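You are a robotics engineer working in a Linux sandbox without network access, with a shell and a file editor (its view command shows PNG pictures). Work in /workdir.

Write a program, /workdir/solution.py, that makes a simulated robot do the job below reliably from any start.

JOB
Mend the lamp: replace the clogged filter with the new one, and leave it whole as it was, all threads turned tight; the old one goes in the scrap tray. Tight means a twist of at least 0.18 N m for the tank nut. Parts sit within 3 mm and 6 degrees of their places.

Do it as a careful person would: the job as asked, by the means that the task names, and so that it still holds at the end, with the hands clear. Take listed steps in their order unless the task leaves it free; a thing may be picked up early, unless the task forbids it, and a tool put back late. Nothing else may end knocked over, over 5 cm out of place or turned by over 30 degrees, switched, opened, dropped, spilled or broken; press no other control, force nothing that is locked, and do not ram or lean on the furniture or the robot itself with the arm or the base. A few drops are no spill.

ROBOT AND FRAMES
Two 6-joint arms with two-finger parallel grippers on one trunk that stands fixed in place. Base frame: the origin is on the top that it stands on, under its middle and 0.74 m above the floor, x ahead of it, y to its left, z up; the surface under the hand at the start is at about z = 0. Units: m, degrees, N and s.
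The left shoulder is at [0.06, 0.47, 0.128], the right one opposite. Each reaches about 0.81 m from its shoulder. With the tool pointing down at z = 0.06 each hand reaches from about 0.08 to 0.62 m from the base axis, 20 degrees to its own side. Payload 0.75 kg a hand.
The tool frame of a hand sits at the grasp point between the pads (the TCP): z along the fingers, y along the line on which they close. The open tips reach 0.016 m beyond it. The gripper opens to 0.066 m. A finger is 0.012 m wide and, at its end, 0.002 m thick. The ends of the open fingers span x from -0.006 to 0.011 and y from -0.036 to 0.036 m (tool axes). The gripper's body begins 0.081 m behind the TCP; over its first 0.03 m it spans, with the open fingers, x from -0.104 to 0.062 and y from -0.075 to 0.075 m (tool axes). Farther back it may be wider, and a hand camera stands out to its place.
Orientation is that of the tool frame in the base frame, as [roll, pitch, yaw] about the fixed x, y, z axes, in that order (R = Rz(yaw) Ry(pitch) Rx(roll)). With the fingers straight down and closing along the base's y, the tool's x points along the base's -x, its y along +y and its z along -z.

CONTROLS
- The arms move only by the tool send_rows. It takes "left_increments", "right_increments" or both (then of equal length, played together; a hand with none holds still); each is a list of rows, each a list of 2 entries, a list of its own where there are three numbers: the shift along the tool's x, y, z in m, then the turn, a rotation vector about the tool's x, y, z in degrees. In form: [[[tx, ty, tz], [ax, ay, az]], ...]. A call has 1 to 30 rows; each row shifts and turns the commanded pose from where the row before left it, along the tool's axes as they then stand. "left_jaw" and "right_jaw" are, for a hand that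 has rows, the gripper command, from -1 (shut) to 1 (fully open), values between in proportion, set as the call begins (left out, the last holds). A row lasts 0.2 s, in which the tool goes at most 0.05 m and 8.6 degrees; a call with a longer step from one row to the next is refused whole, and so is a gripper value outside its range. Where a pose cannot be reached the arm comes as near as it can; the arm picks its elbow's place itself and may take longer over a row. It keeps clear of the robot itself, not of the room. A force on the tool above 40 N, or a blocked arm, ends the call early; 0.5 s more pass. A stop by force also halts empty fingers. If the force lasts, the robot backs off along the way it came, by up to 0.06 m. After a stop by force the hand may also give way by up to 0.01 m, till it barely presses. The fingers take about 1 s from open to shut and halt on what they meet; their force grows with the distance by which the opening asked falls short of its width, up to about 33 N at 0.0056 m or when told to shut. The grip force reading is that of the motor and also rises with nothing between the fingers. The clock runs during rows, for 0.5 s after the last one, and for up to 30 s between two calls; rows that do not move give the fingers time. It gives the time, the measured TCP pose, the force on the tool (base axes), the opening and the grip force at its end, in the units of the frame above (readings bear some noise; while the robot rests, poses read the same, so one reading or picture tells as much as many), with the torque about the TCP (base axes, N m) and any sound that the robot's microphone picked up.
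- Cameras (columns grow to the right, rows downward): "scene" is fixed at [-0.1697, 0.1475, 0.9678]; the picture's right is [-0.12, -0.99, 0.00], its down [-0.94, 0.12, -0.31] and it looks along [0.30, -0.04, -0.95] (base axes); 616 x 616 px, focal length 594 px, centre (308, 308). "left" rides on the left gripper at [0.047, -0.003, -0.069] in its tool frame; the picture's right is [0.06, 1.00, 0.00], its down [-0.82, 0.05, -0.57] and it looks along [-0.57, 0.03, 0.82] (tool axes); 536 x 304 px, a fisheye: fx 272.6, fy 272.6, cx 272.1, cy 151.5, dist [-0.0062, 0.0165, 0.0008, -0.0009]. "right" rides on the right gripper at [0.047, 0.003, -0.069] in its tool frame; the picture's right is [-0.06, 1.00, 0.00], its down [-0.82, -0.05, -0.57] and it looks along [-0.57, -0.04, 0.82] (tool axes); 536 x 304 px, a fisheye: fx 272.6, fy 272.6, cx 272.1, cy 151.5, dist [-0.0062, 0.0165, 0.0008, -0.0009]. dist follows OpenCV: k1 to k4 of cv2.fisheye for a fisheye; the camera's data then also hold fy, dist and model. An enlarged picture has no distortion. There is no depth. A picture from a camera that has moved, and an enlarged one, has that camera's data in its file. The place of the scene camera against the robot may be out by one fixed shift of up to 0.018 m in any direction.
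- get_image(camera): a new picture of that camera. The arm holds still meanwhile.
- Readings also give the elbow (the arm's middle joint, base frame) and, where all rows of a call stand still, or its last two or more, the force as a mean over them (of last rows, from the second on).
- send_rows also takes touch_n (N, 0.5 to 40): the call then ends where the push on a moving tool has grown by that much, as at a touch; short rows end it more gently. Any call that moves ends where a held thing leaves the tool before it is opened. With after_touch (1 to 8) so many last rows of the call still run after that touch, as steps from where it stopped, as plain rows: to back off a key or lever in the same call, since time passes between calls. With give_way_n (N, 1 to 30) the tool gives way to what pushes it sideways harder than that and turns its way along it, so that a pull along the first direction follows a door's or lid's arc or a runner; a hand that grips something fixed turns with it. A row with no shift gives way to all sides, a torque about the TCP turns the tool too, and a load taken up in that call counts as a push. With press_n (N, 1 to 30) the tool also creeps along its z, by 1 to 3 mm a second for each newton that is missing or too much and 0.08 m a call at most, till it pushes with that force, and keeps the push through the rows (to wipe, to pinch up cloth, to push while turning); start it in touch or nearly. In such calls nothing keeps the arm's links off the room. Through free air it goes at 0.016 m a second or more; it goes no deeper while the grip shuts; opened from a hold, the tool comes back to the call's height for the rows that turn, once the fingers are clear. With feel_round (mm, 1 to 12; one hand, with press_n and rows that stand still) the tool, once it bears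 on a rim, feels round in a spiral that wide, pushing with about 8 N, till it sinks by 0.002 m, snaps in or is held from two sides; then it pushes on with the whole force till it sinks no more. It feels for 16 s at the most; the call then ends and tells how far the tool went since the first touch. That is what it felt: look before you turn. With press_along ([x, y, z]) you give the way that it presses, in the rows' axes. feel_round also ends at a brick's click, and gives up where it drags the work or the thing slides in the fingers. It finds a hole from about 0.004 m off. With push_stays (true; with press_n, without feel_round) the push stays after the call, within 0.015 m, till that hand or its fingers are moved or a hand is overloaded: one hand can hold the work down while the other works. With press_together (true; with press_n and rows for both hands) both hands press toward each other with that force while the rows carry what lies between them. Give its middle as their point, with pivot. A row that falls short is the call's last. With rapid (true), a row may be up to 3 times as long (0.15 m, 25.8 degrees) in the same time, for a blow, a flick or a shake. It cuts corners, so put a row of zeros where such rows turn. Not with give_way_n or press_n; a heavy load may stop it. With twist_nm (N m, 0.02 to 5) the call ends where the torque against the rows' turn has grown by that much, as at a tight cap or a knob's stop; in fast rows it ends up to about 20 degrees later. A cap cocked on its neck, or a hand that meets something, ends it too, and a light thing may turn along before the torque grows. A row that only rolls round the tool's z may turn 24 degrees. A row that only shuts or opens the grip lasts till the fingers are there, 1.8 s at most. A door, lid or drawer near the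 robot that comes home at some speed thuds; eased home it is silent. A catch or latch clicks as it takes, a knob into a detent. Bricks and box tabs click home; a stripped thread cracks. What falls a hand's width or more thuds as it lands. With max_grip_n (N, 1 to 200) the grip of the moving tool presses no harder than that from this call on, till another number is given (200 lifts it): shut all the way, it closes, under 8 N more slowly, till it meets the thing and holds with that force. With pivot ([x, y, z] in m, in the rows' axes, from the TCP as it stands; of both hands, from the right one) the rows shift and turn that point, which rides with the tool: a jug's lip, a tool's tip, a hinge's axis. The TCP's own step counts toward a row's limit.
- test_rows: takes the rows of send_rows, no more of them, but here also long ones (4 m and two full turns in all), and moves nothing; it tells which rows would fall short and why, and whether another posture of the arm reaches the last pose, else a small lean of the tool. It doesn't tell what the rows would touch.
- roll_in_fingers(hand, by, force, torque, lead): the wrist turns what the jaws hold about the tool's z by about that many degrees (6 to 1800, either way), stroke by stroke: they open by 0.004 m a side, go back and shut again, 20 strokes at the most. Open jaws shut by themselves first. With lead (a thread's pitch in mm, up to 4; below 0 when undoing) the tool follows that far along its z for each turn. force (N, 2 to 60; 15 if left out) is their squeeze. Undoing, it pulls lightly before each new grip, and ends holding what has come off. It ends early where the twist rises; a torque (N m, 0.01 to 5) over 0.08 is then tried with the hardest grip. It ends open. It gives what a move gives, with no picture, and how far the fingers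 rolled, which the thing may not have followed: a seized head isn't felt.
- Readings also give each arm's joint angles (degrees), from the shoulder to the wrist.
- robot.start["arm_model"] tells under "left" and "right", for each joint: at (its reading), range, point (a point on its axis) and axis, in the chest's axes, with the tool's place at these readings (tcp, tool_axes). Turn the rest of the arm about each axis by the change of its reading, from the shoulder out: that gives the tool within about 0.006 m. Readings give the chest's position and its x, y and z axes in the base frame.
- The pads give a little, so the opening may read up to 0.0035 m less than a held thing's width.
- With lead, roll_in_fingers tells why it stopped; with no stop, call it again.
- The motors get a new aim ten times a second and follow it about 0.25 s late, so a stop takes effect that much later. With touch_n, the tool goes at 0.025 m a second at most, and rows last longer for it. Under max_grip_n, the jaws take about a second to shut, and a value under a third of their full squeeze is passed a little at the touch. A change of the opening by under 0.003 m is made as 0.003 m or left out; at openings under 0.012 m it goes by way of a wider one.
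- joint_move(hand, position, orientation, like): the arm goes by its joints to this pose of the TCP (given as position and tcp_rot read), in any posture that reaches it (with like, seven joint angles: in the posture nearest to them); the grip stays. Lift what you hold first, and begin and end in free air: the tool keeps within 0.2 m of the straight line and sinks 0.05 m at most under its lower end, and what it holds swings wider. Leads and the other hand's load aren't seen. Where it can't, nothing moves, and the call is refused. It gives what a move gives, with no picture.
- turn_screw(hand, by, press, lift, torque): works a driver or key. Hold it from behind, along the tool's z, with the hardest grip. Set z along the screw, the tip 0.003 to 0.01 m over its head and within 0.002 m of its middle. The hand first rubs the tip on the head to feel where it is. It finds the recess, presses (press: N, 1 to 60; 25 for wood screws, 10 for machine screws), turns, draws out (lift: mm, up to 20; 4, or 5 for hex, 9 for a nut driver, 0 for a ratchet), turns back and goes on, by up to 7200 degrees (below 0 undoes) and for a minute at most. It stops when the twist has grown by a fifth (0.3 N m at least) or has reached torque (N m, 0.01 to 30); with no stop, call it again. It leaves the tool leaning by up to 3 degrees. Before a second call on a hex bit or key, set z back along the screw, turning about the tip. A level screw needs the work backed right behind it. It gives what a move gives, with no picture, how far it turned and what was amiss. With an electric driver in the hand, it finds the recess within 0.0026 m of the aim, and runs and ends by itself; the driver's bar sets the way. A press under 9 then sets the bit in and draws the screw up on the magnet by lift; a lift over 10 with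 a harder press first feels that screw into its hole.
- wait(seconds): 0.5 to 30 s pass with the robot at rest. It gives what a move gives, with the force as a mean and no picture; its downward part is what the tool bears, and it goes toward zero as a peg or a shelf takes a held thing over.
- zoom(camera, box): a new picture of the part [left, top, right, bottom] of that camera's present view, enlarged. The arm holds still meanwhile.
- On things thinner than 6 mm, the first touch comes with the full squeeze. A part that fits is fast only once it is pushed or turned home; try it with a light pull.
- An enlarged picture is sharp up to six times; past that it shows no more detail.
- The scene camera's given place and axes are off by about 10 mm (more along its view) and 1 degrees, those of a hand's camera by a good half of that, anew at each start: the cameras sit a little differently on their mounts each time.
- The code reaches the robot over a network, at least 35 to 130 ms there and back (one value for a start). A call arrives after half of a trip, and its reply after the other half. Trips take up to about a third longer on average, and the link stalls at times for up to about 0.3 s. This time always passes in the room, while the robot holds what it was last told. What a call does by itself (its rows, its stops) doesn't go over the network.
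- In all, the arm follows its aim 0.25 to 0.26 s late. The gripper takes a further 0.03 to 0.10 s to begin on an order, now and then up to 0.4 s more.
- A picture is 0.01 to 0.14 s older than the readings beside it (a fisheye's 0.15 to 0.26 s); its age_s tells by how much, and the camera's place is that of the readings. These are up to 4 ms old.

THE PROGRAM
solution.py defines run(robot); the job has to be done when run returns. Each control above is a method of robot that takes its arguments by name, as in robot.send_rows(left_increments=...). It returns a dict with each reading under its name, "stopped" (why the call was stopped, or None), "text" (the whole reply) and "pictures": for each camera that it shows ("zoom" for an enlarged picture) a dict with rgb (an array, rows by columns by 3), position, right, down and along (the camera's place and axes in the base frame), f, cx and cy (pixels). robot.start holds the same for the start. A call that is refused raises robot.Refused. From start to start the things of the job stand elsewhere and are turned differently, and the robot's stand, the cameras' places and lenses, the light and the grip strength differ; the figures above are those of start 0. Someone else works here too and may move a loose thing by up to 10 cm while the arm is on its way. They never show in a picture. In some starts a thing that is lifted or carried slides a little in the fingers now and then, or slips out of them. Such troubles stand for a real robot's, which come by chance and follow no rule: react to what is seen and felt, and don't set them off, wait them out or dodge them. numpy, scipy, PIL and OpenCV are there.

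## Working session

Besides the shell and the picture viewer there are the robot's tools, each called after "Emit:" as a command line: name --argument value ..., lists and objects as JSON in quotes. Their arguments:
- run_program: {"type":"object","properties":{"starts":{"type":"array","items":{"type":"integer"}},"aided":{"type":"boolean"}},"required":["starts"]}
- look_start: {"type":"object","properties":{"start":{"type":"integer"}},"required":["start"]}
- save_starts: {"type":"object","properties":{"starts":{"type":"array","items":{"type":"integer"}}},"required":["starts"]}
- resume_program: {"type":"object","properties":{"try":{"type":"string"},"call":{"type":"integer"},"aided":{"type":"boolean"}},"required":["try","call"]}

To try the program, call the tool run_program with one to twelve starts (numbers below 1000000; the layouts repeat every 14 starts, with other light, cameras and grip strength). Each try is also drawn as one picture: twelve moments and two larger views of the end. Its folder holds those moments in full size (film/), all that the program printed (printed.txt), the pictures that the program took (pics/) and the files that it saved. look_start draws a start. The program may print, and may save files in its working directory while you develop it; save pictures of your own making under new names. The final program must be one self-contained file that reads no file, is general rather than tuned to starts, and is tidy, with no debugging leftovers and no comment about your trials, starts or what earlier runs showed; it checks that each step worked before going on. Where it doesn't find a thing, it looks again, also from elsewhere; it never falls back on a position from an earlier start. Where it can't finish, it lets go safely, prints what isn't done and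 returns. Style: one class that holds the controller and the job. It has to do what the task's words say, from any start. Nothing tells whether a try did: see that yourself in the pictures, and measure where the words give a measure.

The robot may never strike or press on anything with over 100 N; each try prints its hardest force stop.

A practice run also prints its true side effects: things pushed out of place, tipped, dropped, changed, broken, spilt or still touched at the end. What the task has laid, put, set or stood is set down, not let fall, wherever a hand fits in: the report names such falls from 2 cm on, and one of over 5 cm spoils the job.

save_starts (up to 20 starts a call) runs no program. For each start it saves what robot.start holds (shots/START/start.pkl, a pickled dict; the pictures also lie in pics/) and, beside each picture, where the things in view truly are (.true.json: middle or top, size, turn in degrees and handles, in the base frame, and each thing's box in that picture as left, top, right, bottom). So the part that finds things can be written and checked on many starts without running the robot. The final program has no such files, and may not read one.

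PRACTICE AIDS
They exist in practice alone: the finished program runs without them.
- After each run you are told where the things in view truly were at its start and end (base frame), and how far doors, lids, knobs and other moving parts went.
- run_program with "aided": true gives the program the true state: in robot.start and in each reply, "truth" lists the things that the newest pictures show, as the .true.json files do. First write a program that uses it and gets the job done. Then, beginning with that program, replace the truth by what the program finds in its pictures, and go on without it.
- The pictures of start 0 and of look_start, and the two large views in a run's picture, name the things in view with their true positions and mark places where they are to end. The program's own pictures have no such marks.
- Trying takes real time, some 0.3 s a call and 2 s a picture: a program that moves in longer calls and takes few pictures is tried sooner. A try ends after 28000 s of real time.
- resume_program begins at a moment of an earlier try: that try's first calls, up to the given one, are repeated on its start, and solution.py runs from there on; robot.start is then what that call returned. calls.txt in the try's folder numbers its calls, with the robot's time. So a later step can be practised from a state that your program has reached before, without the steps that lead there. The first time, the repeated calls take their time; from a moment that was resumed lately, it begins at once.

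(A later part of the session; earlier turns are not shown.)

```bash
cd /workdir && sed -n '/def travel/,/def twist/p' mend.py; for s in 120 121 123 124 133; do echo == $s; grep -E "align|adjust|DONE (screw|stand|make sure|turn the tank)|tighten" runs/039_start$s/log.txt | cut -c1-190; done
```

```text
    def travel(self, hand, position, axes):
        """Go to a pose by way of the safe height."""
        position, (at, turn), height = np.array(position, float), self.pose(hand), self.safe_height(hand)
        if np.linalg.norm((position - at)[:2]) > 0.03 or angle(turn[:, 2], axes[:, 2]) > 45:
            if at[2] < height - 0.004:
                self.stretch(hand, np.r_[at[:2], height], turn, 0.025)
            if abs(yaw_of(axes) - yaw_of(turn)) > 150:
                self.stretch(hand, np.r_[(at + position)[:2] / 2, max(height, at[2])], pointing_down(180), 0.035)
            if position[2] < height - 0.004:
                self.stretch(hand, np.r_[position[:2], height], axes, 0.035)
        self.move(hand, position, axes, 0.035)

    def roll(self, hand, degrees, step=20, **options):
        """Turn the tool about its own axis."""
        count = int(abs(degrees) / step) + 1
        chain, before = self.chain[hand], self.joints(hand)[5]
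        stopped = self.send(hand, [[[0, 0, 0], [0, 0, degrees / count]]] * count, **options)
        now = self.joints(hand)
        self.command[hand][5] = now[5] - joint_lag(chain, now, np.full(6, now[5] - before))[5]
        return stopped

    def bear_down(self, hand, effort):
        """Push the tool down with shoulder and elbow, by some 15 N for an effort of one.
        Returns the commands of these joints that take the push away again."""
        chain, q, command = self.chain[hand], self.joints(hand), self.command[hand].copy()
        down = -np.sign(forward(chain, q)[2][2, 1:3])
        relaxed = command[1:3].copy()
        command[1:3] = q[1:3] - joint_lag(chain, q, np.r_[0, down, 0, 0, 0])[1:3]
        command[1:3] += effort * np.radians([0.9, 1.3]) * down
        self.play(hand, [command])
        return relaxed

    def bear_down_with(self, hand, newtons):
        """Push the tool down until the force reads this much; returns as bear_down does."""
        relaxed = self.bear_down(hand, 0.4)
        for _ in range(6):
            missing = newtons - self.state[f"{hand}_force"][2]
            if missing < 2:
                break
            down = -np.sign(forward(self.chain[hand], self.joints(hand))[2][2, 1:3])
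            command = self.command[hand].copy()
            command[1:3] += min(missing / 22, 0.45) * np.radians([0.9, 1.3]) * down
            self.play(hand, [command])
        return relaxed

    def twist(self, hand):
== 120
767 align r p [174.4  20.3 188.7] F [ 1.6  4.8 -2.9] Tz 0.03 w 46.4 g 0 [0. 0. 0.] 0.53 2.68 times; it has
767 DONE turn the tank as it was 
1079 tighten r p [198.3  21.  137.4] F [ 0.3 -3.5  4.6] Tz 0.05 w 26.2 g 33 0.05 4.23 [ 2.8  2.8 -0.1  1.2  3.   5.8  0.4 -1.2  3.2 -0.6  3.1  4.2  3.1 -0.9] 
1106 tighten r p [199.6  19.  139.5] F [ -3.7 -12.2   2. ] Tz 0.11 w 26.2 g 33 0.05 6.56 [ 0.7  2.2  0.4  3.1  2.1  0.1  1.1 -1.9  0.   1.   2.1 -2.2 -1.2  4.8] 
1133 tighten r p [199.7  19.8 139.7] F [ 0.9  2.3 10.9] Tz 0.30 w 26.5 g 33 0.05 6.95 [ 0.   3.9 18.1 18.1 24.  26.8] 3.61 times; it has
1136 DONE screw the nut on tight 
1144 align r p [176.9  19.2 192.2] F [ 2.   3.1 -5.5] Tz 0.01 w 44.3 g 0 [-2.5  2.1  0. ] 6.17 2.75 times; it has
1178 adjust r p [195.4  20.9 139. ] F [-2.6 -9.8 -5.1] Tz -0.02 w 27.0 g 33 [-1.5  0.7 -4.9] stopped in row 1 (
1186 align r p [172.7  21.3 190. ] F [ -3.9 -19.   -7.5] Tz 0.08 w 44.0 g 0 [ 3. -1.  0.] -0.53 2.71 times; it has
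1213 adjust r p [198.4  21.7 140.9] F [-2.4 -9.3 -9.2] Tz 0.02 w 26.7 g 33 [ 0.6  0.9 -1.1] stopped in row 1 (
1221 align r p [178.7  23.5 191.8] F [ -3.4 -17.3  -8. ] Tz 0.04 w 43.7 g 0 [-3.5 -2.9  0. ] -0.11 2.74 times; it has
1258 adjust r p [197.5  22.9 143.2] F [-1.8 -6.9 -8.8] Tz 0.01 w 26.7 g 33 [ 0.3  1.8 -0.3] stopped in row 1 (
1266 align r p [174.5  22.8 202.9] F [ 1.  -1.4 -6.2] Tz 0.01 w 43.7 g 0 [-0.7 -2.7  0. ] -0.75 2.89 times; it has
1299 adjust r p [197.9  24.1 140.8] F [-2.  -4.  -6.5] Tz 0.01 w 26.7 g 33 [ 0.6  2.5 -2. ] stopped in row 1 (
1301 DONE stand the lamp as it was 
1325 tighten r p [197.2  22.6 138.1] F [ 2.9 11.1 11.2] Tz 0.32 w 26.2 g 32 0.05 5.38 [ 0.  10.  -2.7  3.7 16.6 21.7 28.7] 3.62 times; it has
1328 DONE make sure that the nut is still tight 
== 121
752 align r p [104.3 -14.7 189.4] F [ 0.5 -0.7 -7.6] Tz 0.03 w 46.3 g 0 [0. 0. 0.] -1.65 2.72 times; it has
752 DONE turn the tank as it was 
1009 tighten r p [128.7 -14.7 139.1] F [-0.2  4.3  7. ] Tz 0.07 w 26.2 g 33 0.05 4.77 [ 1.1 -1.6  3.  -4.4 -3.2  4.8  3.4  5.3  4.5  0.6  0.8  2.2  1.2  3. ] 
1036 tighten r p [129.2 -14.8 138.2] F [ 1.2  1.8 10.9] Tz 0.09 w 26.3 g 33 0.05 4.44 [ 1.3 -1.8 -2.6 -0.6  3.2 -0.1 -2.9  0.1  1.9  2.7  3.3  3.7 -0.   4. ] 
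1050 tighten r p [129.3 -13.4 139.4] F [1.8 3.2 9.3] Tz 0.36 w 26.4 g 33 0.05 5.23 [ 0.   6.5 20.1 26.6 30.7] 3.82 times; it has
1053 DONE screw the nut on tight 
1061 align r p [106.4 -14.2 190.9] F [ 0.5 -1.8 -7.9] Tz 0.03 w 44.4 g 0 [1.1 1.5 0. ] 0.67 2.75 times; it has
1061 DONE stand the lamp as it was 
1105 tighten r p [128.6 -14.5 136.4] F [ 1.8  3.1 12.3] Tz 0.36 w 26.3 g 33 0.05 2.1 [ 0.  18.2 15.2  4.3 13.6  6.1 -2.8  9.4 19.4 28.  36.1] 3.83 times; it has
1108 DONE make sure that the nut is still tight 
== 123
824 align r p [ 96.2 -64.9 189.3] F [ 0.7 -1.3 -7.9] Tz 0.06 w 46.2 g 0 [ 0. -0.  0.] -0.42 2.78 times; it has
824 DONE turn the tank as it was 
1051 tighten r p [119.8 -64.9 138.3] F [1.4 4.5 9.4] Tz 0.04 w 26.4 g 33 0.05 5.87 [ 0.9  5.2  2.   3.3  3.2  0.2  1.4  3.3  4.6  0.4 -4.7  0.7  3.   0.7] 
1075 tighten r p [119.9 -64.9 139. ] F [ 1.2 -0.3  9.4] Tz 0.05 w 26.4 g 34 0.05 7.09 [ 0.4 -1.2  1.6 -1.6  1.1  4.  -5.2  3.7  3.3  1.4  1.5  7.6  3.3  0.8] 
1105 tighten r p [120.4 -66.3 136.6] F [0.8 3.  8.5] Tz 0.04 w 26.4 g 33 0.05 5.21 [ 4.2  0.1 -0.   5.5 -1.5  0.7 -1.7  0.6  2.3  1.5 -1.1  5.6  1.6 -0.9] 
1126 tighten r p [122.2 -66.8 136.3] F [ 1.5  5.9 12.2] Tz 0.32 w 26.4 g 34 0.05 4.7 [ 0.   0.1  6.2 19.6 24.8 31.9] 3.79 times; it has
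1129 DONE screw the nut on tight 
1137 align r p [100.5 -67.5 189.4] F [ 1.  -1.1 -6.8] Tz 0.06 w 44.3 g 0 [-1.6  5.1  0. ] 4.61 2.78 times; it has
1155 adjust r p [121.3 -62.5 141.2] F [-0.3 -0.3 -4.4] Tz 0.01 w 27.0 g 33 [ 0.3 -0.6 -1.1] stopped in row 1 (
1163 align r p [102.  -65.9 191. ] F [ -0.6 -15.1  -7.3] Tz 0.08 w 44.0 g 0 [-3.   2.8  0. ] 0.74 2.81 times; it has
1181 adjust r p [120.5 -59.9 139.5] F [-0.8 -4.9 -7.6] Tz -0.01 w 27.0 g 33 [-0.4  2.  -1.2] stopped in row 1 (
1189 align r p [ 96.2 -58.  188.1] F [ -1.  -13.2  -5.5] Tz 0.02 w 44.0 g 0 [ 2.4 -3.9  0. ] 0.12 2.78 times; it has
1205 adjust r p [121.8 -61.  141. ] F [ 1.5  0.6 -3.8] Tz 0.01 w 27.0 g 33 [1.3 1.  0.3] stopped in row 2 (
1213 align r p [ 97.7 -60.7 189. ] F [ 0.1 -1.2 -7.9] Tz 0.05 w 44.0 g 0 [-0.1 -1.8  0. ] 0.3 2.78 times; it has
1213 DONE stand the lamp as it was 
1242 tighten r p [119.  -61.8 134.6] F [0.4 2.6 9.6] Tz 0.31 w 26.4 g 33 0.05 2.94 [ 0.  23.5 19.4 17.6 -1.4  4.5 11.6 17.  20.1 26.2 27.2] 3.81 times; it has
1245 DONE make sure that the nut is still tight 
== 124
781 align r p [170.9 -29.6 194.1] F [ 0.4 -1.3 -8.5] Tz 0.02 w 46.5 g 0 [0. 0. 0.] 0.74 2.55 times; it has
781 DONE turn the tank as it was 
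1050 tighten r p [194.  -30.8 144.9] F [-0.7  1.8  9.3] Tz 0.07 w 26.2 g 33 0.05 6.73 [ 2.4  1.4  0.5  0.5 -0.2 -3.3 -0.2 -2.2  2.6  0.6  1.4  0.5 -0.5  1.4] 
1074 tighten r p [193.7 -30.5 145.1] F [-1.7 -0.7  6.1] Tz 0.09 w 26.2 g 33 0.05 7.04 [ 1.7  0.6 -2.3 -2.3 -0.2  0.6  3.6  1.5  4.6 -1.4 -3.5 -3.5  2.5  3.4] 
1089 tighten r p [193.6 -30.1 145. ] F [ 0.9  3.3 12.6] Tz 0.36 w 26.2 g 32 0.05 6.83 [ 0.  -0.   7.6 22.5 28.8] 3.33 times; it has
1092 DONE screw the nut on tight 
1100 align r p [172.9 -31.1 193.5] F [ 1.  -2.2 -8.2] Tz 0.00 w 44.4 g 0 [0.4 3.2 0. ] 2.48 2.55 times; it has
1117 adjust r p [193.4 -27.4 144.3] F [ -4.5 -10.2  -7.7] Tz 0.01 w 26.9 g 33 [-0.8 -0.1 -4.5] stopped in row 1 (
1125 align r p [170.9 -25.1 192.6] F [ -2.5 -13.2  -7.3] Tz 0.07 w 43.7 g 0 [ 1.1 -1.7  0. ] 0.13 2.52 times; it has
1141 adjust r p [193.4 -25.5 147.7] F [-0.8 -1.9 -6. ] Tz -0.02 w 26.9 g 33 [-0.5  1.3 -1.4] stopped in row 1 (
1149 align r p [169.4 -25.9 195.6] F [ 0.4 -2.4 -7.5] Tz 0.01 w 44.1 g 0 [ 2.9 -2.3  0. ] 0.37 2.58 times; it has
1170 adjust r p [193.7 -27.3 146. ] F [-0.1  0.3 -4.6] Tz 0.01 w 26.9 g 33 [-0.3 -0.4 -1. ] stopped in row 1 (
1178 align r p [173.6 -29.5 199. ] F [ 0.2 -1.  -7.5] Tz -0.03 w 44.1 g 0 [-2.  1.  0.] -0.14 2.61 times; it has
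1196 adjust r p [193.4 -25.9 146.6] F [-1.4 -1.1 -6.3] Tz -0.01 w 26.9 g 33 [-0.7  0.9 -1.8] stopped in row 1 (
1198 DONE stand the lamp as it was 
1226 tighten r p [191.2 -24.7 143.2] F [ 3.3  8.2 12.6] Tz 0.30 w 26.2 g 33 0.05 5.2 [ 0.  26.2 19.  19.1 14.4  7.5  8.1  0.9 11.4 20.6 29.5] 3.27 times; it has
1229 DONE make sure that the nut is still tight 
== 133
852 align r p [164.5 -46.2 187.3] F [ -3.4 -15.6  -7. ] Tz 0.06 w 46.4 g 0 [0. 0. 0.] -0.04 2.71 times; it has
852 DONE turn the tank as it was 
1112 tighten r p [185.4 -46.4 140.5] F [ 1.9  6.8 14.1] Tz 0.04 w 26.4 g 33 0.06 6.31 [-1.6 -3.7 -1.8  0.8 -1.6  1.2 -2.   3.  -2.8  3.3  1.1  0.   0.2 -0.8] 
1136 tighten r p [185.2 -46.6 140. ] F [ 1.4  3.3 12.7] Tz 0.11 w 26.4 g 33 0.06 6.22 [ 1.4  2.1 -0.5  2.5 -3.8  5.  -2.6 -1.5 -1.3 -0.  -1.8 -0.8  2.3  4.6] 
1151 tighten r p [185.2 -46.8 140. ] F [ 1.2  2.9 13.6] Tz 0.36 w 26.4 g 33 0.06 5.25 [ 0.   1.3 21.7 23.8 34.3] 3.84 times; it has
1154 DONE screw the nut on tight 
1162 align r p [163.9 -45.8 189.5] F [-0.4 -1.  -8.9] Tz 0.05 w 44.4 g 0 [4.3 1.6 0. ] -1.85 2.71 times; it has
1184 adjust r p [189.2 -45.6 139.6] F [ -3.2  -9.3 -10.8] Tz 0.01 w 27.2 g 33 [-0.3 -0.2 -3. ] stopped in row 1 (
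1192 align r p [167.4 -42.3 187.2] F [ -2.4 -16.3  -7.3] Tz 0.04 w 44.0 g 0 [ 1.2 -1.1  0. ] -0.05 2.71 times; it has
1192 DONE stand the lamp as it was 
1221 tighten r p [187.9 -44.  136.7] F [1.5 3.7 8.1] Tz 0.30 w 26.4 g 33 0.06 2.2 [ 0.  18.8 17.4 14.4 16.   7.6 11.9 21.3 27.4] 3.78 times; it has
1224 DONE make sure that the nut is still tight 
```

```bash
cd /workdir && for s in 123 124 133; do echo == $s; grep -n -B16 -A8 "Setback" runs/039_start$s/log.txt | cut -c1-150; done
```

```text
== 123
335-640 n203 hold r | 0.81 [118.2 -62.5 110.7] t[0.4 1. ] [-0.  0.  0.]
336-640 n204 w 0.66 0.81 [  0.9   1.4 113.4] [0.4 1. ]
337-641 n205 w 0.70 0.59 [  0.7   0.7 113.4] [0.3 0.9]
338-641   M [  0.6   1.4 113.5] [0.3 1. ] [-0.  -0.1 -0.1] Fz 0 
339-644 n206 hold r | 0.81 [118.2 -62.5 110.6] t[0.4 1. ] [-0. -0.  0.]
340-644 n207 w 0.66 0.81 [  0.9   1.3 113.3] [0.4 1. ]
341-645 n208 w 0.71 0.60 [  0.7   0.6 113.3] [0.3 1. ]
342-645   M [  0.6   1.4 113.4] [0.3 1. ] [-0.  -0.1 -0.1] Fz -0 
343-648 n209 hold r | 0.81 [118.  -61.8 110.6] t[ 0.5 -1.1] [-0.1 -0.1  0.2]
344-648 n210 w 0.67 0.81 [  1.1   1.9 113.2] [ 0.5 -1.1]
345-649 n211 w 0.71 0.64 [  0.8   1.1 113.4] [ 0.4 -1. ]
346-649   M [  0.6   2.  113.5] [ 0.4 -1. ] [-0.   0.1 -0.1] Fz 9 
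347-652 n212 hold r | 0.81 [116.8 -62.6 109.5] t[ 4.  -1.4] [-0.7 -0.1  4.1]
348-652 n213 w 0.66 0.81 [ -0.3   1.  112.2] [ 4.  -1.4]
349-653 n214 w 0.70 0.55 [ -0.6   0.2 112.3] [ 3.9 -1. ]
350-653   M [ -0.7   1.1 112.5] [ 4.  -1.4] [-0.   0.2 -0. ] Fz 8 
351:Setback: the cup does not go down the rod.
352-653 RECOVER  [('left', array([ 90.2, 112.5, 139.5])), ('right', array([119.4, -62.8, 124.9]))]
353-662 n215 hold r | 0.86 [ 126.4 -184.8   30. ] t[-0.   0.1] [-0.4  0.1 -1.6]
354-663 touch r p [ 128.5 -185.2   25.9] F [-0.9  1.2 -0.9] Tz 0.00 w 44.0 g 10 2.05 stopped in row 9 (
355-667 n216 recognise r | 0.86 [ 127.5 -184.9    8.6] t[-0.2 -0.7] cup 0.51
356-672 n217 recognise r | 0.60 [118.5 -64.   -3.1] t[-1.5  0.1] lamp 0.71
357-675 n218 recognise r | 0.73 [ 126.3 -185.1    7.3] t[-0.1 -0.1] cup 0.61
358-679 n219 track r | 0.90 [ 126.3 -186.1    8.1] t[ 0.5 -0.3]
359-   miss [ 2.2  0.3 -0.9] 0.79
== 124
411-756   M [ 0.  -0.  81.4] [ 0.  -0.3] [0.1 0.3 0.2] Fz -0 
412-759 n252 w 0.57 0.52 [ 0.7  0.8 67.4] [0.2 0.2]
413-759   M [ 0.1 -0.3 67. ] [0. 0.] [-0.1 -0.  -0. ] Fz 5 
414-762 n253 w 0.59 0.61 [ 0.9  1.7 50.2] [ 0.1 -0.1]
415-762   M [ 0.2  0.4 49.5] [ 0.1 -0.1] [-0.3 -0.2 -0.2] Fz 5 
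416-765 n254 w 0.55 0.61 [ 0.7  1.2 40.3] [0.2 0.2]
417-765   M [ 0.5  1.  40.2] [ 0.  -0.1] [-0.1  0.1  0.3] Fz 12 
418-772 n255 recognise l | 0.41 [179.1 -28.4  -4.9] t[-0.3  0.9] lamp 1.0
419-773 n256 sits l | 0.54 [179.  -27.7  -4.5] t[-0.3  0.7] | 0.50 [178.4 -26.1  35.8] t[-0.4  0.3] 40.3 1.0
420-773 DONE put the tank back 
421-778 n257 recognise r | 0.52 [192.7 -28.7   4.8] t[-0.1 -0.2] lamp 0.97
422-781 n258 heading r | 0.53 [192.3 -29.3  45. ] t[ 0.4 -0.1] | 0.00 [158.7 -41.8  76.3] t[-53.8 -19.8] 200.22 0.36
423-781 align r p [170.9 -29.6 194.1] F [ 0.4 -1.3 -8.5] Tz 0.02 w 46.5 g 0 [0. 0. 0.] 0.74 2.55 times; it has
424-781 DONE turn the tank as it was 
425-784 n259 recognise r | 0.63 [ 139.8 -242.9   13.9] t[-0.  -0.1] nut 0.97
426-788 n260 track r | 0.19 [ 135.4 -251.5   27.5] t[ 0.4 57.3]
427:Setback: the nut is not where it was.
428-788 RECOVER  [('left', array([119.4, 239.4, 240.5])), ('right', array([ 137. , -247.7,   55.3]))]
429-795 n261 recognise r | 0.52 [192.6 -28.5   4.7] t[-0.2 -0.3] lamp 0.97
430-798 n262 recognise r | 0.11 [ 151.2 -237.6    5.7] t[0. 0.] nut 0.76
431-800 n263 recognise r | 0.64 [ 198.6 -253.4   13.7] t[ 0.4 -0.1] nut 0.96
432-803 n264 recognise r | 0.73 [ 197.2 -253.8   13.5] t[-0.  -0.1] nut 0.95
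433-807 n265 track r | 0.63 [ 196.4 -251.5   12.4] t[-0.  -0.3]
434-   miss [-0.8 -0.1 -5.8] 0.37
435-810 n266 track r | 0.61 [ 196.2 -251.7   12.5] t[ 0.  -0.3]
== 133
178-   miss [0.5 1.2 1.6] 0.43
179-406 n91 track r | 0.50 [185.8 -48.6   0.3] t[0.7 1.4] | 0.49 [185.9 -48.5  55.3] t[0.7 1.3]
180-   miss [-0.3  0.2  1.5] 0.08
181-409 n92 hold r | 0.56 [186.4 -47.9  55.2] t[0.1 0. ] [-0.   0.5 -0. ]
182-409 n93 w 0.59 0.56 [ 0.3 -0.7 55.7] [0.1 0. ]
183-410 n94 w 0.76 0.69 [ 0.4 -0.5 55.9] [ 0.1 -0.2]
184-410   M [ 0.4 -0.3 56. ] [ 0.  -0.3] [ 0.1 -0.2 -0. ] Fz -1 
185-413 n95 hold r | 0.61 [186.9 -47.9  73.9] t[-0.  -0.2] [-0.   0.1  0.1]
186-413 n96 w 0.59 0.61 [ 0.4 -0.6 74. ] [-0.  -0.2]
187-414 n97 w 0.75 0.72 [ 0.7 -0.2 74.7] [-0.3 -0.3]
188-414   M [ 0.6 -0.3 74.6] [-0.2 -0.4] [ 0.1 -0.2 -0. ] Fz -8 
189-417 n98 hold r | 0.68 [186.  -47.3  91.9] t[0.2 0.4] [-0.   0.   0.1]
190-417 n99 w 0.60 0.68 [-0.3  0.3 91.8] [0.2 0.4]
191-418 n100 w 0.76 0.74 [-0.5 -0.1 92.4] [0.1 0.5]
192-418   M [-0.3  0.5 92.5] [0.1 0.3] [ 0.1 -0.1  0. ] Fz -8 
193-419 TEXT stopped in row 4 (right hand): the held thing left the tool; the commanded pose is now the measured one
194:Setback: the cup slipped out of the fingers.
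195-419 RECOVER  [('left', array([234.1, 116.1, 147. ])), ('right', array([185.8, -47.6, 127.7]))]
196-428 n101 recognise r | 0.45 [188.3 -47.7  -0.6] t[-1.7  0.3] lamp 0.69
197-432 n102 recognise l | 0.66 [187.3 -52.2   6.6] t[1.5 0.6] lamp 0.78
198-433 n103 sits l | 0.72 [187.3 -52.1   6.7] t[1.5 0.6] | 0.79 [189.  -52.3  62.4] t[1.5 0.5] 55.75 0.96
199-441 n104 recognise r | 0.52 [187.1 -47.4  -0.1] t[0.1 0. ] lamp 0.82
200-445 n105 recognise l | 0.70 [187.3 -51.9   6.4] t[1.5 0.6] lamp 0.77
201-449 n106 track r | 0.49 [185.8 -48.4  -0.3] t[0.5 1.4] | 0.48 [186.7 -48.1  55.2] t[0.5 1.2]
202-   miss [-2.1 -3.2 -5. ] 1.6
203-452 n107 track r | 0.49 [185.8 -48.5  -0.4] t[0.5 1.4] | 0.54 [186.5 -48.2  55. ] t[0.4 1.2]
204-   miss [ 0.  -0.8 -0.3] 1.13
205-455 n108 track r | 0.50 [185.7 -48.5   0. ] t[0.8 1.4] | 0.54 [186.5 -48.3  55.2] t[0.7 1.3]
206-   miss [-0.8  0.9 -1.1] 0.4
207-458 n109 track r | 0.49 [185.6 -48.6   0. ] t[0.7 1.4] | 0.52 [186.4 -48.3  55.2] t[0.7 1.2]
208-   miss [-0.3  0.7 -0.5] 0.38
209-461 n110 hold r | 0.58 [185.9 -47.9  55.5] t[0.3 0.1] [-0.   0.5  0.3]
210-461 n111 w 0.58 0.58 [-0.1 -0.5 55.7] [0.2 0.1]
211-462 n112 w 0.76 0.75 [-0.  -0.4 56. ] [ 0.2 -0.2]
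212-462   M [-0.  -0.2 56.1] [ 0.2 -0.2] [-0.5 -0.  -0.1] Fz 4 
213-465 n113 hold r | 0.62 [186.3 -49.2  73.1] t[0.1 2.8] [-0.  -0.1 -0. ]
214-465 n114 w 0.57 0.62 [-0.1 -1.6 73.2] [0.1 2.8]
215-466 n115 w 0.74 0.74 [ 0.1 -1.5 73.8] [-0.   2.7]
216-466   M [ 0.1 -1.4 73.8] [0.  2.6] [-0.6 -0.3 -0.1] Fz -9 
217-467 TEXT stopped in row 3 (right hand): the held thing left the tool; the commanded pose is now the measured one
218:Setback: the cup slipped out of the fingers.
219-467 RECOVER  [('left', array([233.5, 114.5, 148.7])), ('right', array([184.6, -48.8, 113.4]))]
220-476 n116 recognise r | 0.47 [188.2 -48.1  -0.6] t[-1.7  0.4] lamp 0.71
221-480 n117 recognise l | 0.66 [186.7 -52.4   6.4] t[1.5 0.7] lamp 0.81
222-481 n118 sits l | 0.72 [186.6 -52.4   6.3] t[1.5 0.6] | 0.79 [188.1 -52.4  61.9] t[1.5 0.5] 55.66 0.98
223-489 n119 recognise r | 0.47 [188.  -47.9  -0.9] t[-1.5  0.3] lamp 0.79
224-493 n120 recognise l | 0.72 [186.8 -52.5   6.4] t[1.5 0.6] lamp 0.87
225-497 n121 track r | 0.51 [185.3 -48.6  -0. ] t[0.3 1.4] | 0.58 [185.8 -48.   55.5] t[0.3 1.2]
226-   miss [ 0.9 -1.8 -3. ] 2.34
```

```bash
cd /workdir && cat ed.py && grep -n "def nudge" -A18 src/d_ctl.py && grep -n "def adjust" -A62 src/g_steps.py && grep -n "def tighten" -A28 src/f_hold.py && grep -n "def steer" -A12 src/f_hold.py && grep -n "def thread_on" -A12 src/f_hold.py && head -c 1500 runs/039_start123/calls.txt
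```

```text
def sub(f,a,b,c=1):
    f='/workdir/src/'+f;s=open(f).read(); assert a in s,(f,a[:70]); open(f,'w').write(s.replace(a,b,c))
def between(f,a,b,new):
    f='/workdir/src/'+f;s=open(f).read(); i=s.index(a); j=s.index(b,i) if b else len(s); open(f,'w').write(s[:i]+new+s[j:])
157:    def nudge(self, hand, position, axes, play):
158-        """One correction towards a pose, by the finest joints that can make it well enough.
159-        The height may stay off by play, since the shoulder's friction makes small steps coarse."""
160-        (at, turn), q = self.pose(hand), self.joints(hand)
161-        slack = np.r_[0.0002, 0.0002, play, np.radians([1.1, 1.1, 1.1])]
162-        error = np.r_[position - at, rotvec(axes @ turn.T)] / slack
163-        jacobian = forward(self.chain[hand], q)[2] / slack[:, None]
164-        if np.linalg.norm(position - at) < 0.008:
165-            for joints in ([3, 4, 5], [2, 3, 4, 5], [0, 2, 3, 4, 5]):
166-                step = np.zeros(6)
167-                step[joints] = np.linalg.lstsq(jacobian[:, joints], error, rcond=None)[0]
168-                if np.abs(error - jacobian @ step).max() < 1 and np.abs(step).max() < 0.1:
169-                    self.follow(hand, [q, q + step])
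170-                    return
171-        self.move(hand, position, axes, 0.006)
172-
173-    def sink(self, hand, depth, **options):
174-        """Lower the tool by the shoulder alone, which at the rod's height does not lead it astray."""
175-        q = self.joints(hand)
91:    def adjust(self, hand, name, shift, turn):
92-        """Lift the tank, or by its tight nut the whole lamp, a little, shift and turn it, and set it down."""
93-        turn = np.clip(turn, -50, 50)
94-        body = self.reach_for(hand, name, self.seated(name), self.lamp_yaw(hand, name) - turn / 2)
95-        self.grasp(hand, name, body)
96-        (position, axes), spin = self.pose(hand), rot(UP * np.radians(turn))
97-        goal = body.base + shift + spin @ (position - self.in_hand(hand).base) + 0.005 * UP, spin @ axes
98-        self.move(hand, position + 0.006 * UP, axes, 0.003)
99-        for _ in range(5):
100-            self.nudge(hand, *goal, 0.002)
101-            if np.all(np.array(self.miss(hand, *goal)) < (0.0006, 0.003, 1.5)):
102-                break
103-        self.sink(hand, 0.014, touch_n=4)
104-        self.note("adjust", hand, None, [], (self.pose(hand)[0] - goal[0]) * 1000)
105-        self.release(hand)
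106-        self.rise_clear(hand)
107-
108-    def align(self, name):
109-        """Bring the tank, or by its nut the whole lamp, to where it was before that part came off."""
110-        for _ in range(4):
111-            found = self.as_found.get(name)
112-            if found:
113-                self.find_lamp(found.hand)
114-            if name not in self.as_found:
115-                return
116-            shift = (found.base - self.stand[found.hand]) * (name == "nut")
117-            turn = wrap(found.heading - self.measure_heading(found.hand, self.seated("tank")))
118-            self.note("align", found.hand, None, [], shift * 1000, turn)
119-            if np.linalg.norm(shift) < 0.002 and abs(turn) < 2.5:
120-                return
121-            self.adjust(found.hand, name, shift, turn)
122-        if np.linalg.norm(shift) > 0.01 or abs(turn) > 5:
123-            raise Setback("the lamp does not stay as it is put")
124-
125-    def screw_on(self, name, snug=False):
126-        hand = self.choose_hand(name, self.stand)
127-        if name in self.on_rod:
128-            self.find_lamp(hand)
129-            nut = self.reach_for(hand, name, self.seated(name), STROKE[1])
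130-        else:
131-            self.fetch(hand, name)
132-            self.put_on(hand, STROKE[1])
133-            nut, self.on_rod[name] = self.in_hand(hand), self.misfit[2]
134-            self.place_lamp(hand, solid(stack(self.on_rod), along(nut, -self.misfit[2])))
135-        if self.nut_gap() > 0.0005 and not snug:
136-            nut = self.run_down(hand, nut)
137-        for _ in range(8):
138-            if self.tighten(hand, nut, snug):
139-                self.release(hand)
140-                self.rise_clear(hand)
141-                return
142-            nut = self.regrip(hand, nut, STROKE[1])
143-        raise Setback("the nut is not tight yet")
144-
145-    def clear_hands(self):
146-        """Take both hands away, the upper one first, and set down what they carry."""
147-        for hand in sorted(SIDE, key=lambda side: -self.pose(side)[0][2]):
148-            self.command[hand] = self.joints(hand)
149-            if not self.held[hand] or self.held[hand].name in self.on_rod:
150-                self.held[hand] = None
151-                self.set_jaw(hand, FULL_OPENING)
152-            self.rise_clear(hand)
153-            self.withdraw(hand)
461:    def tighten(self, hand, nut, snug):
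462-        """A slow stroke that feels for the tank, unless the nut is snug on it already, and from there
463-        holds the lamp down and turns the nut tight; returns whether it is.  What the wrist needs to
464-        turn the loose nut does not count."""
465-        self.grasp(hand, "nut", nut)
466-        drag, relaxed, twists = np.median(self.drag), self.bear_down(hand, 0.25), [0.0]
467-        while not snug and len(twists) < 18:
468-            self.roll(hand, 7)
469-            twists.append(self.twist(hand) - drag)
470-            snug = twists[-1] > 0.08
471-        if snug:
472-            self.bear_down_with(hand, 16)
473-            for _ in range(15):
474-                self.roll(hand, 2)
475-                twists.append(self.twist(hand) - drag)
476-                if np.mean(twists[-2:]) > TIGHT:
477-                    break
478-            self.check_hold(hand)
479-        self.note("tighten", hand, None, [], drag, (self.held[hand].base[2] - TIP) * 1000, np.array(twists[-14:]) * 100)
480-        self.ease_off(hand, relaxed)
481-        fingers_clear_of_tank = self.held[hand].base[2] > TIP + 0.0015
482-        return np.mean(twists[-2:]) > TIGHT and fingers_clear_of_tank
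483-
248:    def steer(self, hand, height, play=0.0005):
249-        """Move the held part so as to undo its misfit and bring it within play of this height."""
250-        before, (position, axes) = self.in_hand(hand), self.pose(hand)
251-        shift = np.array([0, 0, height]) - self.misfit[:3]
252-        turn = swing(before.axis, unit(before.axis - np.r_[self.misfit[3:], 0]))
253-        goal = before.base + shift + turn @ (position - before.base), turn @ axes
254-        self.nudge(hand, *goal, play)
255-        self.reckon(hand, before)
256-
257-    def reckon(self, hand, before):
258-        """Take a move of the arm, as it is read, into the misfit."""
259-        after = self.in_hand(hand)
260-        self.carried(before, after)
276:    def thread_on(self, hand):
277-        """Lower the centred part until the rod is in its bore."""
278-        mouth = ROD_TOP - PARTS[self.held[hand].name].entry
279-        for _ in range(3):
280-            before = self.in_hand(hand)
281-            self.sink(hand, self.misfit[2] - mouth + 0.003)
282-            self.reckon(hand, before)
283-            self.watch(hand, True)
284-            if self.misfit[2] < mouth - 0.0005:
285-                return
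286-
287-    def slide_up(self, hand):
288-        """Draw the held part off the rod, in steps that keep it in line."""
1 1.0 s send_rows
2 3.4 s send_rows
3 4.4 s send_rows
4 5.8 s send_rows
5 6.9 s wait
6 7.0 s zoom
7 8.6 s send_rows
8 9.7 s wait
9 9.8 s zoom
10 10.8 s send_rows
11 11.9 s wait
12 12.0 s zoom
13 13.9 s send_rows
14 16.4 s send_rows
15 17.4 s send_rows
16 19.0 s send_rows
17 20.1 s wait
18 20.1 s zoom
19 21.4 s send_rows
20 22.4 s wait
21 22.6 s zoom
22 23.8 s send_rows
23 24.9 s wait
24 24.9 s zoom
25 28.8 s send_rows
26 29.9 s wait
27 30.0 s get_image
28 31.3 s zoom
29 36.4 s send_rows
30 37.5 s wait
31 37.6 s get_image
32 38.9 s zoom
33 44.0 s send_rows
34 45.1 s wait
35 45.2 s zoom
36 49.1 s send_rows
37 53.1 s send_rows
38 54.2 s wait
39 54.3 s zoom
40 57.6 s send_rows
41 59.0 s send_rows
42 60.1 s wait
43 60.2 s get_image
44 61.1 s zoom
45 62.9 s send_rows
46 64.0 s wait
47 64.1 s zoom
48 65.8 s send_rows
49 66.9 s wait
50 67.0 s get_image
51 68.8 s send_rows
52 70.6 s send_rows
53 71.7 s wait
54 71.8 s zoom
55 73.9 s send_rows
56 75.0 s wait
57 75.1 s zoom
58 79.6 s send_rows
59 80.4 s send_rows
60 81.5 s wait
61 81.6 s zoom
62 83.8 s send_rows
63 86.3 s send_rows
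64 87.4 s wait
65 87.5 s zoom
66 89.1 s send_rows
67 90.2 s wait
68 90.3 s zoom
69 92.0 s send_rows
70 93.1 s wait
71 93.2 s zoom
72 95.1 s send_rows
73 95.9 s send_rows
74 97.9 s send_rows
75 98.7 s send_rows
76 99.7 s send_rows
77 100.7 s send_rows
78 101.8 s wait
79 101.9 s zoom
80 103.7 s send_rows
81 104.5 s send_rows
82 107.1 s send_rows
83 107.9 s send_rows
84 108.9 s send_rows
85 110.7 s send_rows
86 1
```

```bash
cd /workdir && for s in 123 131; do echo == $s; awk '/DONE lay the clogged/{f=1} /DONE put the new filter/{f=0} f' runs/039_start$s/log.txt | grep -E " M |hold|recognise" | tail -34 | cut -c1-130; done; sed -n '/def watch/,/def steer/p' src/f_hold.py | grep note
```

```text
== 123
506 n133 recognise r | 0.63 [123.4 -56.8   6.1] t[ 2.6 -3.7] lamp 0.95
510 n134 hold l | 0.59 [118.6 -56.7 145.1] t[ 0.1 -0.4] [ 0.1 -1.2 -0.3]
511 n135 hold l | 0.69 [118.6 -56.7 145.2] t[ 0.1 -0.4] [-0.   0.   0.1]
512   M [ -0.4  -1.4 145.6] [ 0.1 -0.3] [-0.1  0.1 -0.1] Fz -9 
515 n137 hold l | 0.70 [119.5 -56.5 142.8] t[-0.2 -0.8] [ 0.  0. -0.]
516   M [  0.4  -1.2 142.9] [-0.2 -0.8] [-0.1 -0.1  0.1] Fz -6 
517 n139 hold l | 0.70 [119.5 -56.5 142.8] t[-0.2 -0.8] [-0. -0.  0.]
518   M [  0.4  -1.2 142.9] [-0.2 -0.8] [ 0.   0.  -0.1] Fz -6 
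521 n141 hold l | 0.68 [117.5 -55.8 131.1] t[-0.1 -0.4] [-0.  0. -0.]
522   M [ -1.7  -0.4 131.4] [-0.1 -0.4] [-0.  -0.1 -0. ] Fz 6 
525 n143 hold l | 0.69 [119.6 -54.4 131.4] t[-0.2 -0.8] [-0.2  0.1  0.1]
526   M [  0.4   0.9 131.5] [-0.2 -0.8] [-0. -0.  0.] Fz -1 
531 n145 recognise r | 0.66 [106.5 -59.3   0.7] t[ 4.3 -0.9] lamp 0.96
532 n146 hold l | 0.69 [119.7 -54.3 131.3] t[-0.2 -0.8] [ 0. -0. -0.]
533   M [  0.5   0.8 131.5] [-0.2 -0.8] [ 0.  -0.1  0. ] Fz -2 
536 n148 hold l | 0.70 [119.7 -56.  131.2] t[-0.4 -0.3] [ 0.1 -0.  -0.1]
537   M [  0.6  -0.9 131.4] [-0.4 -0.3] [ 0.  -0.1  0.1] Fz 6 
540 n150 hold l | 0.70 [119.7 -55.3 131. ] t[-0.3 -0.2] [ 0.1 -0.  -0. ]
541   M [  0.6  -0.1 131.3] [-0.3 -0.2] [-0.  0.  0.] Fz 4 
544 n152 hold l | 0.70 [119.7 -55.3 131. ] t[-0.4 -0.3] [ 0.  0. -0.]
545   M [  0.7  -0.  131.3] [-0.4 -0.3] [-0.  0. -0.] Fz 4 
548 n154 hold l | 0.52 [117.8 -52.8 126.6] t[ 0.7 -2.2] [-0.8  0.5  0.8]
549   M [ -1.2   2.4 126.9] [ 0.7 -2.2] [-0.  0.  0.] Fz -4 
552 n156 hold l | 0.65 [120.3 -54.8 117.1] t[-4.8  0.6] [ 1.6 -0.5 -0.5]
553   M [  1.2   0.3 117.5] [-4.8  0.6] [-0.  -0.   0.2] Fz 6 
556 n158 hold l | 0.69 [119.  -54.6  98.2] t[-0.2 -0.3] [0.  0.  0.1]
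557   M [ 0.1  0.3 98.3] [-0.2 -0.3] [-0.   0.2 -0.1] Fz 6 
560 n160 hold l | 0.67 [118.5 -54.8  79.9] t[ 0.3 -0.2] [ 0. -0. -0.]
561   M [ 0.   0.1 80.1] [ 0.3 -0.2] [-0.   0.2 -0.1] Fz 5 
564 n162 hold l | 0.60 [119.3 -54.7  58.2] t[ 0.1 -0.1] [ 0.1 -0.3  0. ]
565   M [ 0.4  0.  58.1] [ 0.1 -0.1] [-0.1  0.3 -0.1] Fz 2 
568 n164 hold l | 0.64 [119.  -54.5  47.9] t[-0.1 -0.1] [ 0.3  0.1 -0.1]
569   M [ 0.3  0.1 47.8] [-0.  -0.1] [-0.1  0.4 -0. ] Fz 6 
574 n166 recognise r | 0.66 [106.4 -59.4   0.6] t[ 4.3 -0.9] lamp 0.96
== 131
650 n167 recognise l | 0.73 [167.2 -66.    3.6] t[-0.8  1.9] lamp 0.97
653 n168 hold r | 0.70 [161.1 -72.5 143.6] t[0.4 0.8] [ 0.3  1.7 -0.5]
654 n169 hold r | 0.71 [161.  -72.5 143.7] t[0.5 0.8] [-0.1  0.   0.1]
655   M [  3.5  -2.5 142.5] [0.4 0.8] [ 0. -0. -0.] Fz -4 
658 n171 hold r | 0.72 [158.1 -68.6 142.9] t[0.1 0. ] [ 0.  0. -0.]
659   M [  0.4   1.5 141.6] [0. 0.] [-0.  -0.1 -0. ] Fz 3 
660 n173 hold r | 0.73 [158.1 -68.6 142.9] t[0.1 0. ] [-0. -0. -0.]
661   M [  0.4   1.5 141.6] [0. 0.] [0. 0. 0.] Fz 3 
664 n175 hold r | 0.70 [158.1 -69.2 135.4] t[0.  0.1] [-0. -0. -0.]
665   M [  0.1   0.8 134.1] [0.  0.1] [-0.  0.  0.] Fz 5 
670 n177 recognise l | 0.72 [135.5 -56.9  -5.6] t[1.7 1.1] lamp 0.94
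671 n178 hold r | 0.70 [158.  -69.2 135.3] t[0.1 0.1] [ 0.  0. -0.]
672   M [  0.1   0.8 134.2] [0.  0.1] [0.  0.1 0.1] Fz 6 
675 n180 hold r | 0.72 [157.6 -72.6 133. ] t[0.1 1. ] [0. 0. 0.]
676   M [ -0.3  -2.5 132. ] [0. 1.] [-0.  0.  0.] Fz -2 
679 n182 hold r | 0.70 [157.6 -70.2 132.9] t[-0.1  0.4] [-0. -0.  0.]
680   M [ -0.3  -0.2 131.9] [-0.1  0.4] [-0.  -0.  -0.1] Fz 1 
683 n184 hold r | 0.59 [157.4 -67.5 127.2] t[-0.2 -1.9] [-0.2  1.2  0.3]
684   M [ -0.5   2.5 126. ] [-0.2 -1.9] [ 0.   0.1 -0. ] Fz 6 
687 n186 hold r | 0.55 [158.4 -70.3 119.6] t[0.4 0.1] [ 0.2 -0.7  4.7]
688   M [  0.5  -0.3 118.2] [0.4 0.1] [-0.   0.   0.1] Fz 5 
691 n188 hold r | 0.78 [159.1 -70.4 103.3] t[-1.7 -0.2] [ 0.1 -0.   0.1]
692   M [  1.1  -0.2 101.8] [-1.7 -0.2] [0.  0.1 0.1] Fz 5 
695 n190 hold r | 0.75 [158.4 -70.2  84.2] t[ 0.6 -0.3] [ 0.  -0.   0.1]
696   M [ 0.2 -0.1 82.4] [ 0.6 -0.2] [0.  0.1 0.1] Fz 6 
699 n192 hold r | 0.70 [158.1 -70.2  65.9] t[0.4 0. ] [0.  0.  0.1]
700   M [-0.  -0.2 64.2] [0.4 0. ] [0.  0.  0.1] Fz 4 
703 n194 hold r | 0.67 [159.6 -70.1  50.6] t[-0.  -0.1] [ 0.9 -0.3 -0.4]
704   M [ 1.1 -0.2 49.2] [-0.  -0.1] [0.  0.1 0.1] Fz 14 
707 n196 hold r | 0.65 [159.6 -69.9  50.4] t[0.  0.4] [ 0.   0.  -0.1]
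708   M [ 1.1 -0.2 49. ] [0.  0.4] [-0.3  0.3  0.1] Fz 2 
711 n198 hold r | 0.65 [159.7 -69.9  50.3] t[-0.   0.8] [-0.  -0.1  0. ]
712   M [ 1.1 -0.2 48.9] [-0.   0.8] [-0.3  0.4  0.1] Fz 8 
717 n200 recognise l | 0.73 [135.4 -56.8  -6. ] t[1.7 1.2] lamp 0.9
            self.note("lost", OTHER[hand], view, [lamp, found])
        self.note("misfit", hand, None, [], self.misfit[:3] * 1000, np.degrees(self.misfit[3:]), (lamp.base - rest.base) * 1000)
```

```bash
cd /workdir && cat t2.py; cat > t10.py <<'E'
import sys,glob,re
import numpy as np
for part,start,mouth in (('filter','lay the clogged',128),('cup','put the new filter',114),('tank','put the cup back',95),('nut','turn the tank',128)):
    print(part)
    for d in sorted(glob.glob(sys.argv[1])):
        on=False;seq=[]
        for l in open(d+'/log.txt'):
            if 'DONE' in l: on=start in l
            if on and '  M ' in l:
                v=[float(x) for x in re.findall(r'-?\d+\.\d*',l.split(' M ')[1])[:5]]
                e=128-mouth
                off=np.hypot(v[0]+e*np.radians(v[3]),v[1]+e*np.radians(v[4]))
                if mouth-9<v[2]<mouth+3: seq.append('%.1f@%.1f'%(off,v[2]-mouth))
        print('  ',d[-3:],*seq)
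E
python3 t10.py 'runs/039_*'
```

```text
import re,glob,sys,numpy as np
np.set_printoptions(precision=1,suppress=True,linewidth=200)
mouth={'scrap tray':('filter',128),'filter on':('cup',114),'cup back':('tank',95),'tank as it was':('nut',128)}
out={}
for f in sorted(glob.glob(sys.argv[1]+'/log.txt')):
    cur=None;prev=None
    for l in open(f):
        if 'DONE' in l:
            cur=next((v for k,v in mouth.items() if k in l),None);prev=None
        m=re.match(r'\d+   M \[([^\]]*)\]',l)
        if m and cur:
            v=np.array(m[1].split(),float)
            if prev is not None and prev[2]>cur[1]>=v[2]: out.setdefault(cur[0],[]).append('%s:%.1f>%.1f(%.0f)'%(f[-11:-8],np.hypot(*prev[:2]),np.hypot(*v[:2]),prev[2]-v[2]))
            prev=v
for k,v in out.items(): print(k,' '.join(v))
filter
   120 0.6@-2.7 1.4@-5.5
   121 0.2@-3.3
   122 1.6@-3.2
   123 2.7@-1.1
   124 0.4@-2.2 0.8@-3.2
   131 2.5@-2.0
   133
   139 0.8@-7.5
cup
   120 0.6@-1.7
   121 1.5@2.7 1.1@-1.3 0.7@-1.7 0.3@-6.5
   122 1.4@-1.2 1.4@-1.2
   123 0.7@2.3 2.5@2.3 1.8@-0.5 1.8@-0.6 1.9@-0.5 0.8@-1.5 0.3@-4.1
   124 1.2@0.1 1.0@-5.1
   131 0.9@-1.7
   133 0.7@-1.7
   139 0.8@-1.6
tank
   120 0.8@-1.5
   121 1.3@-2.2
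   122 1.3@-1.2 0.1@-4.7
   123 1.8@-3.3 0.3@-7.0
   124 0.8@-4.1
   131 1.1@-4.0
   133 0.7@-5.0
   139 1.0@-3.8
nut
   120 1.2@-2.3
   121 0.4@-2.6
   122 0.7@-2.6
   123 0.3@-2.7
   124 0.5@-2.6
   131 0.4@-2.7
   133 0.3@-2.8
   139 0.5@2.4 0.4@-2.7
```

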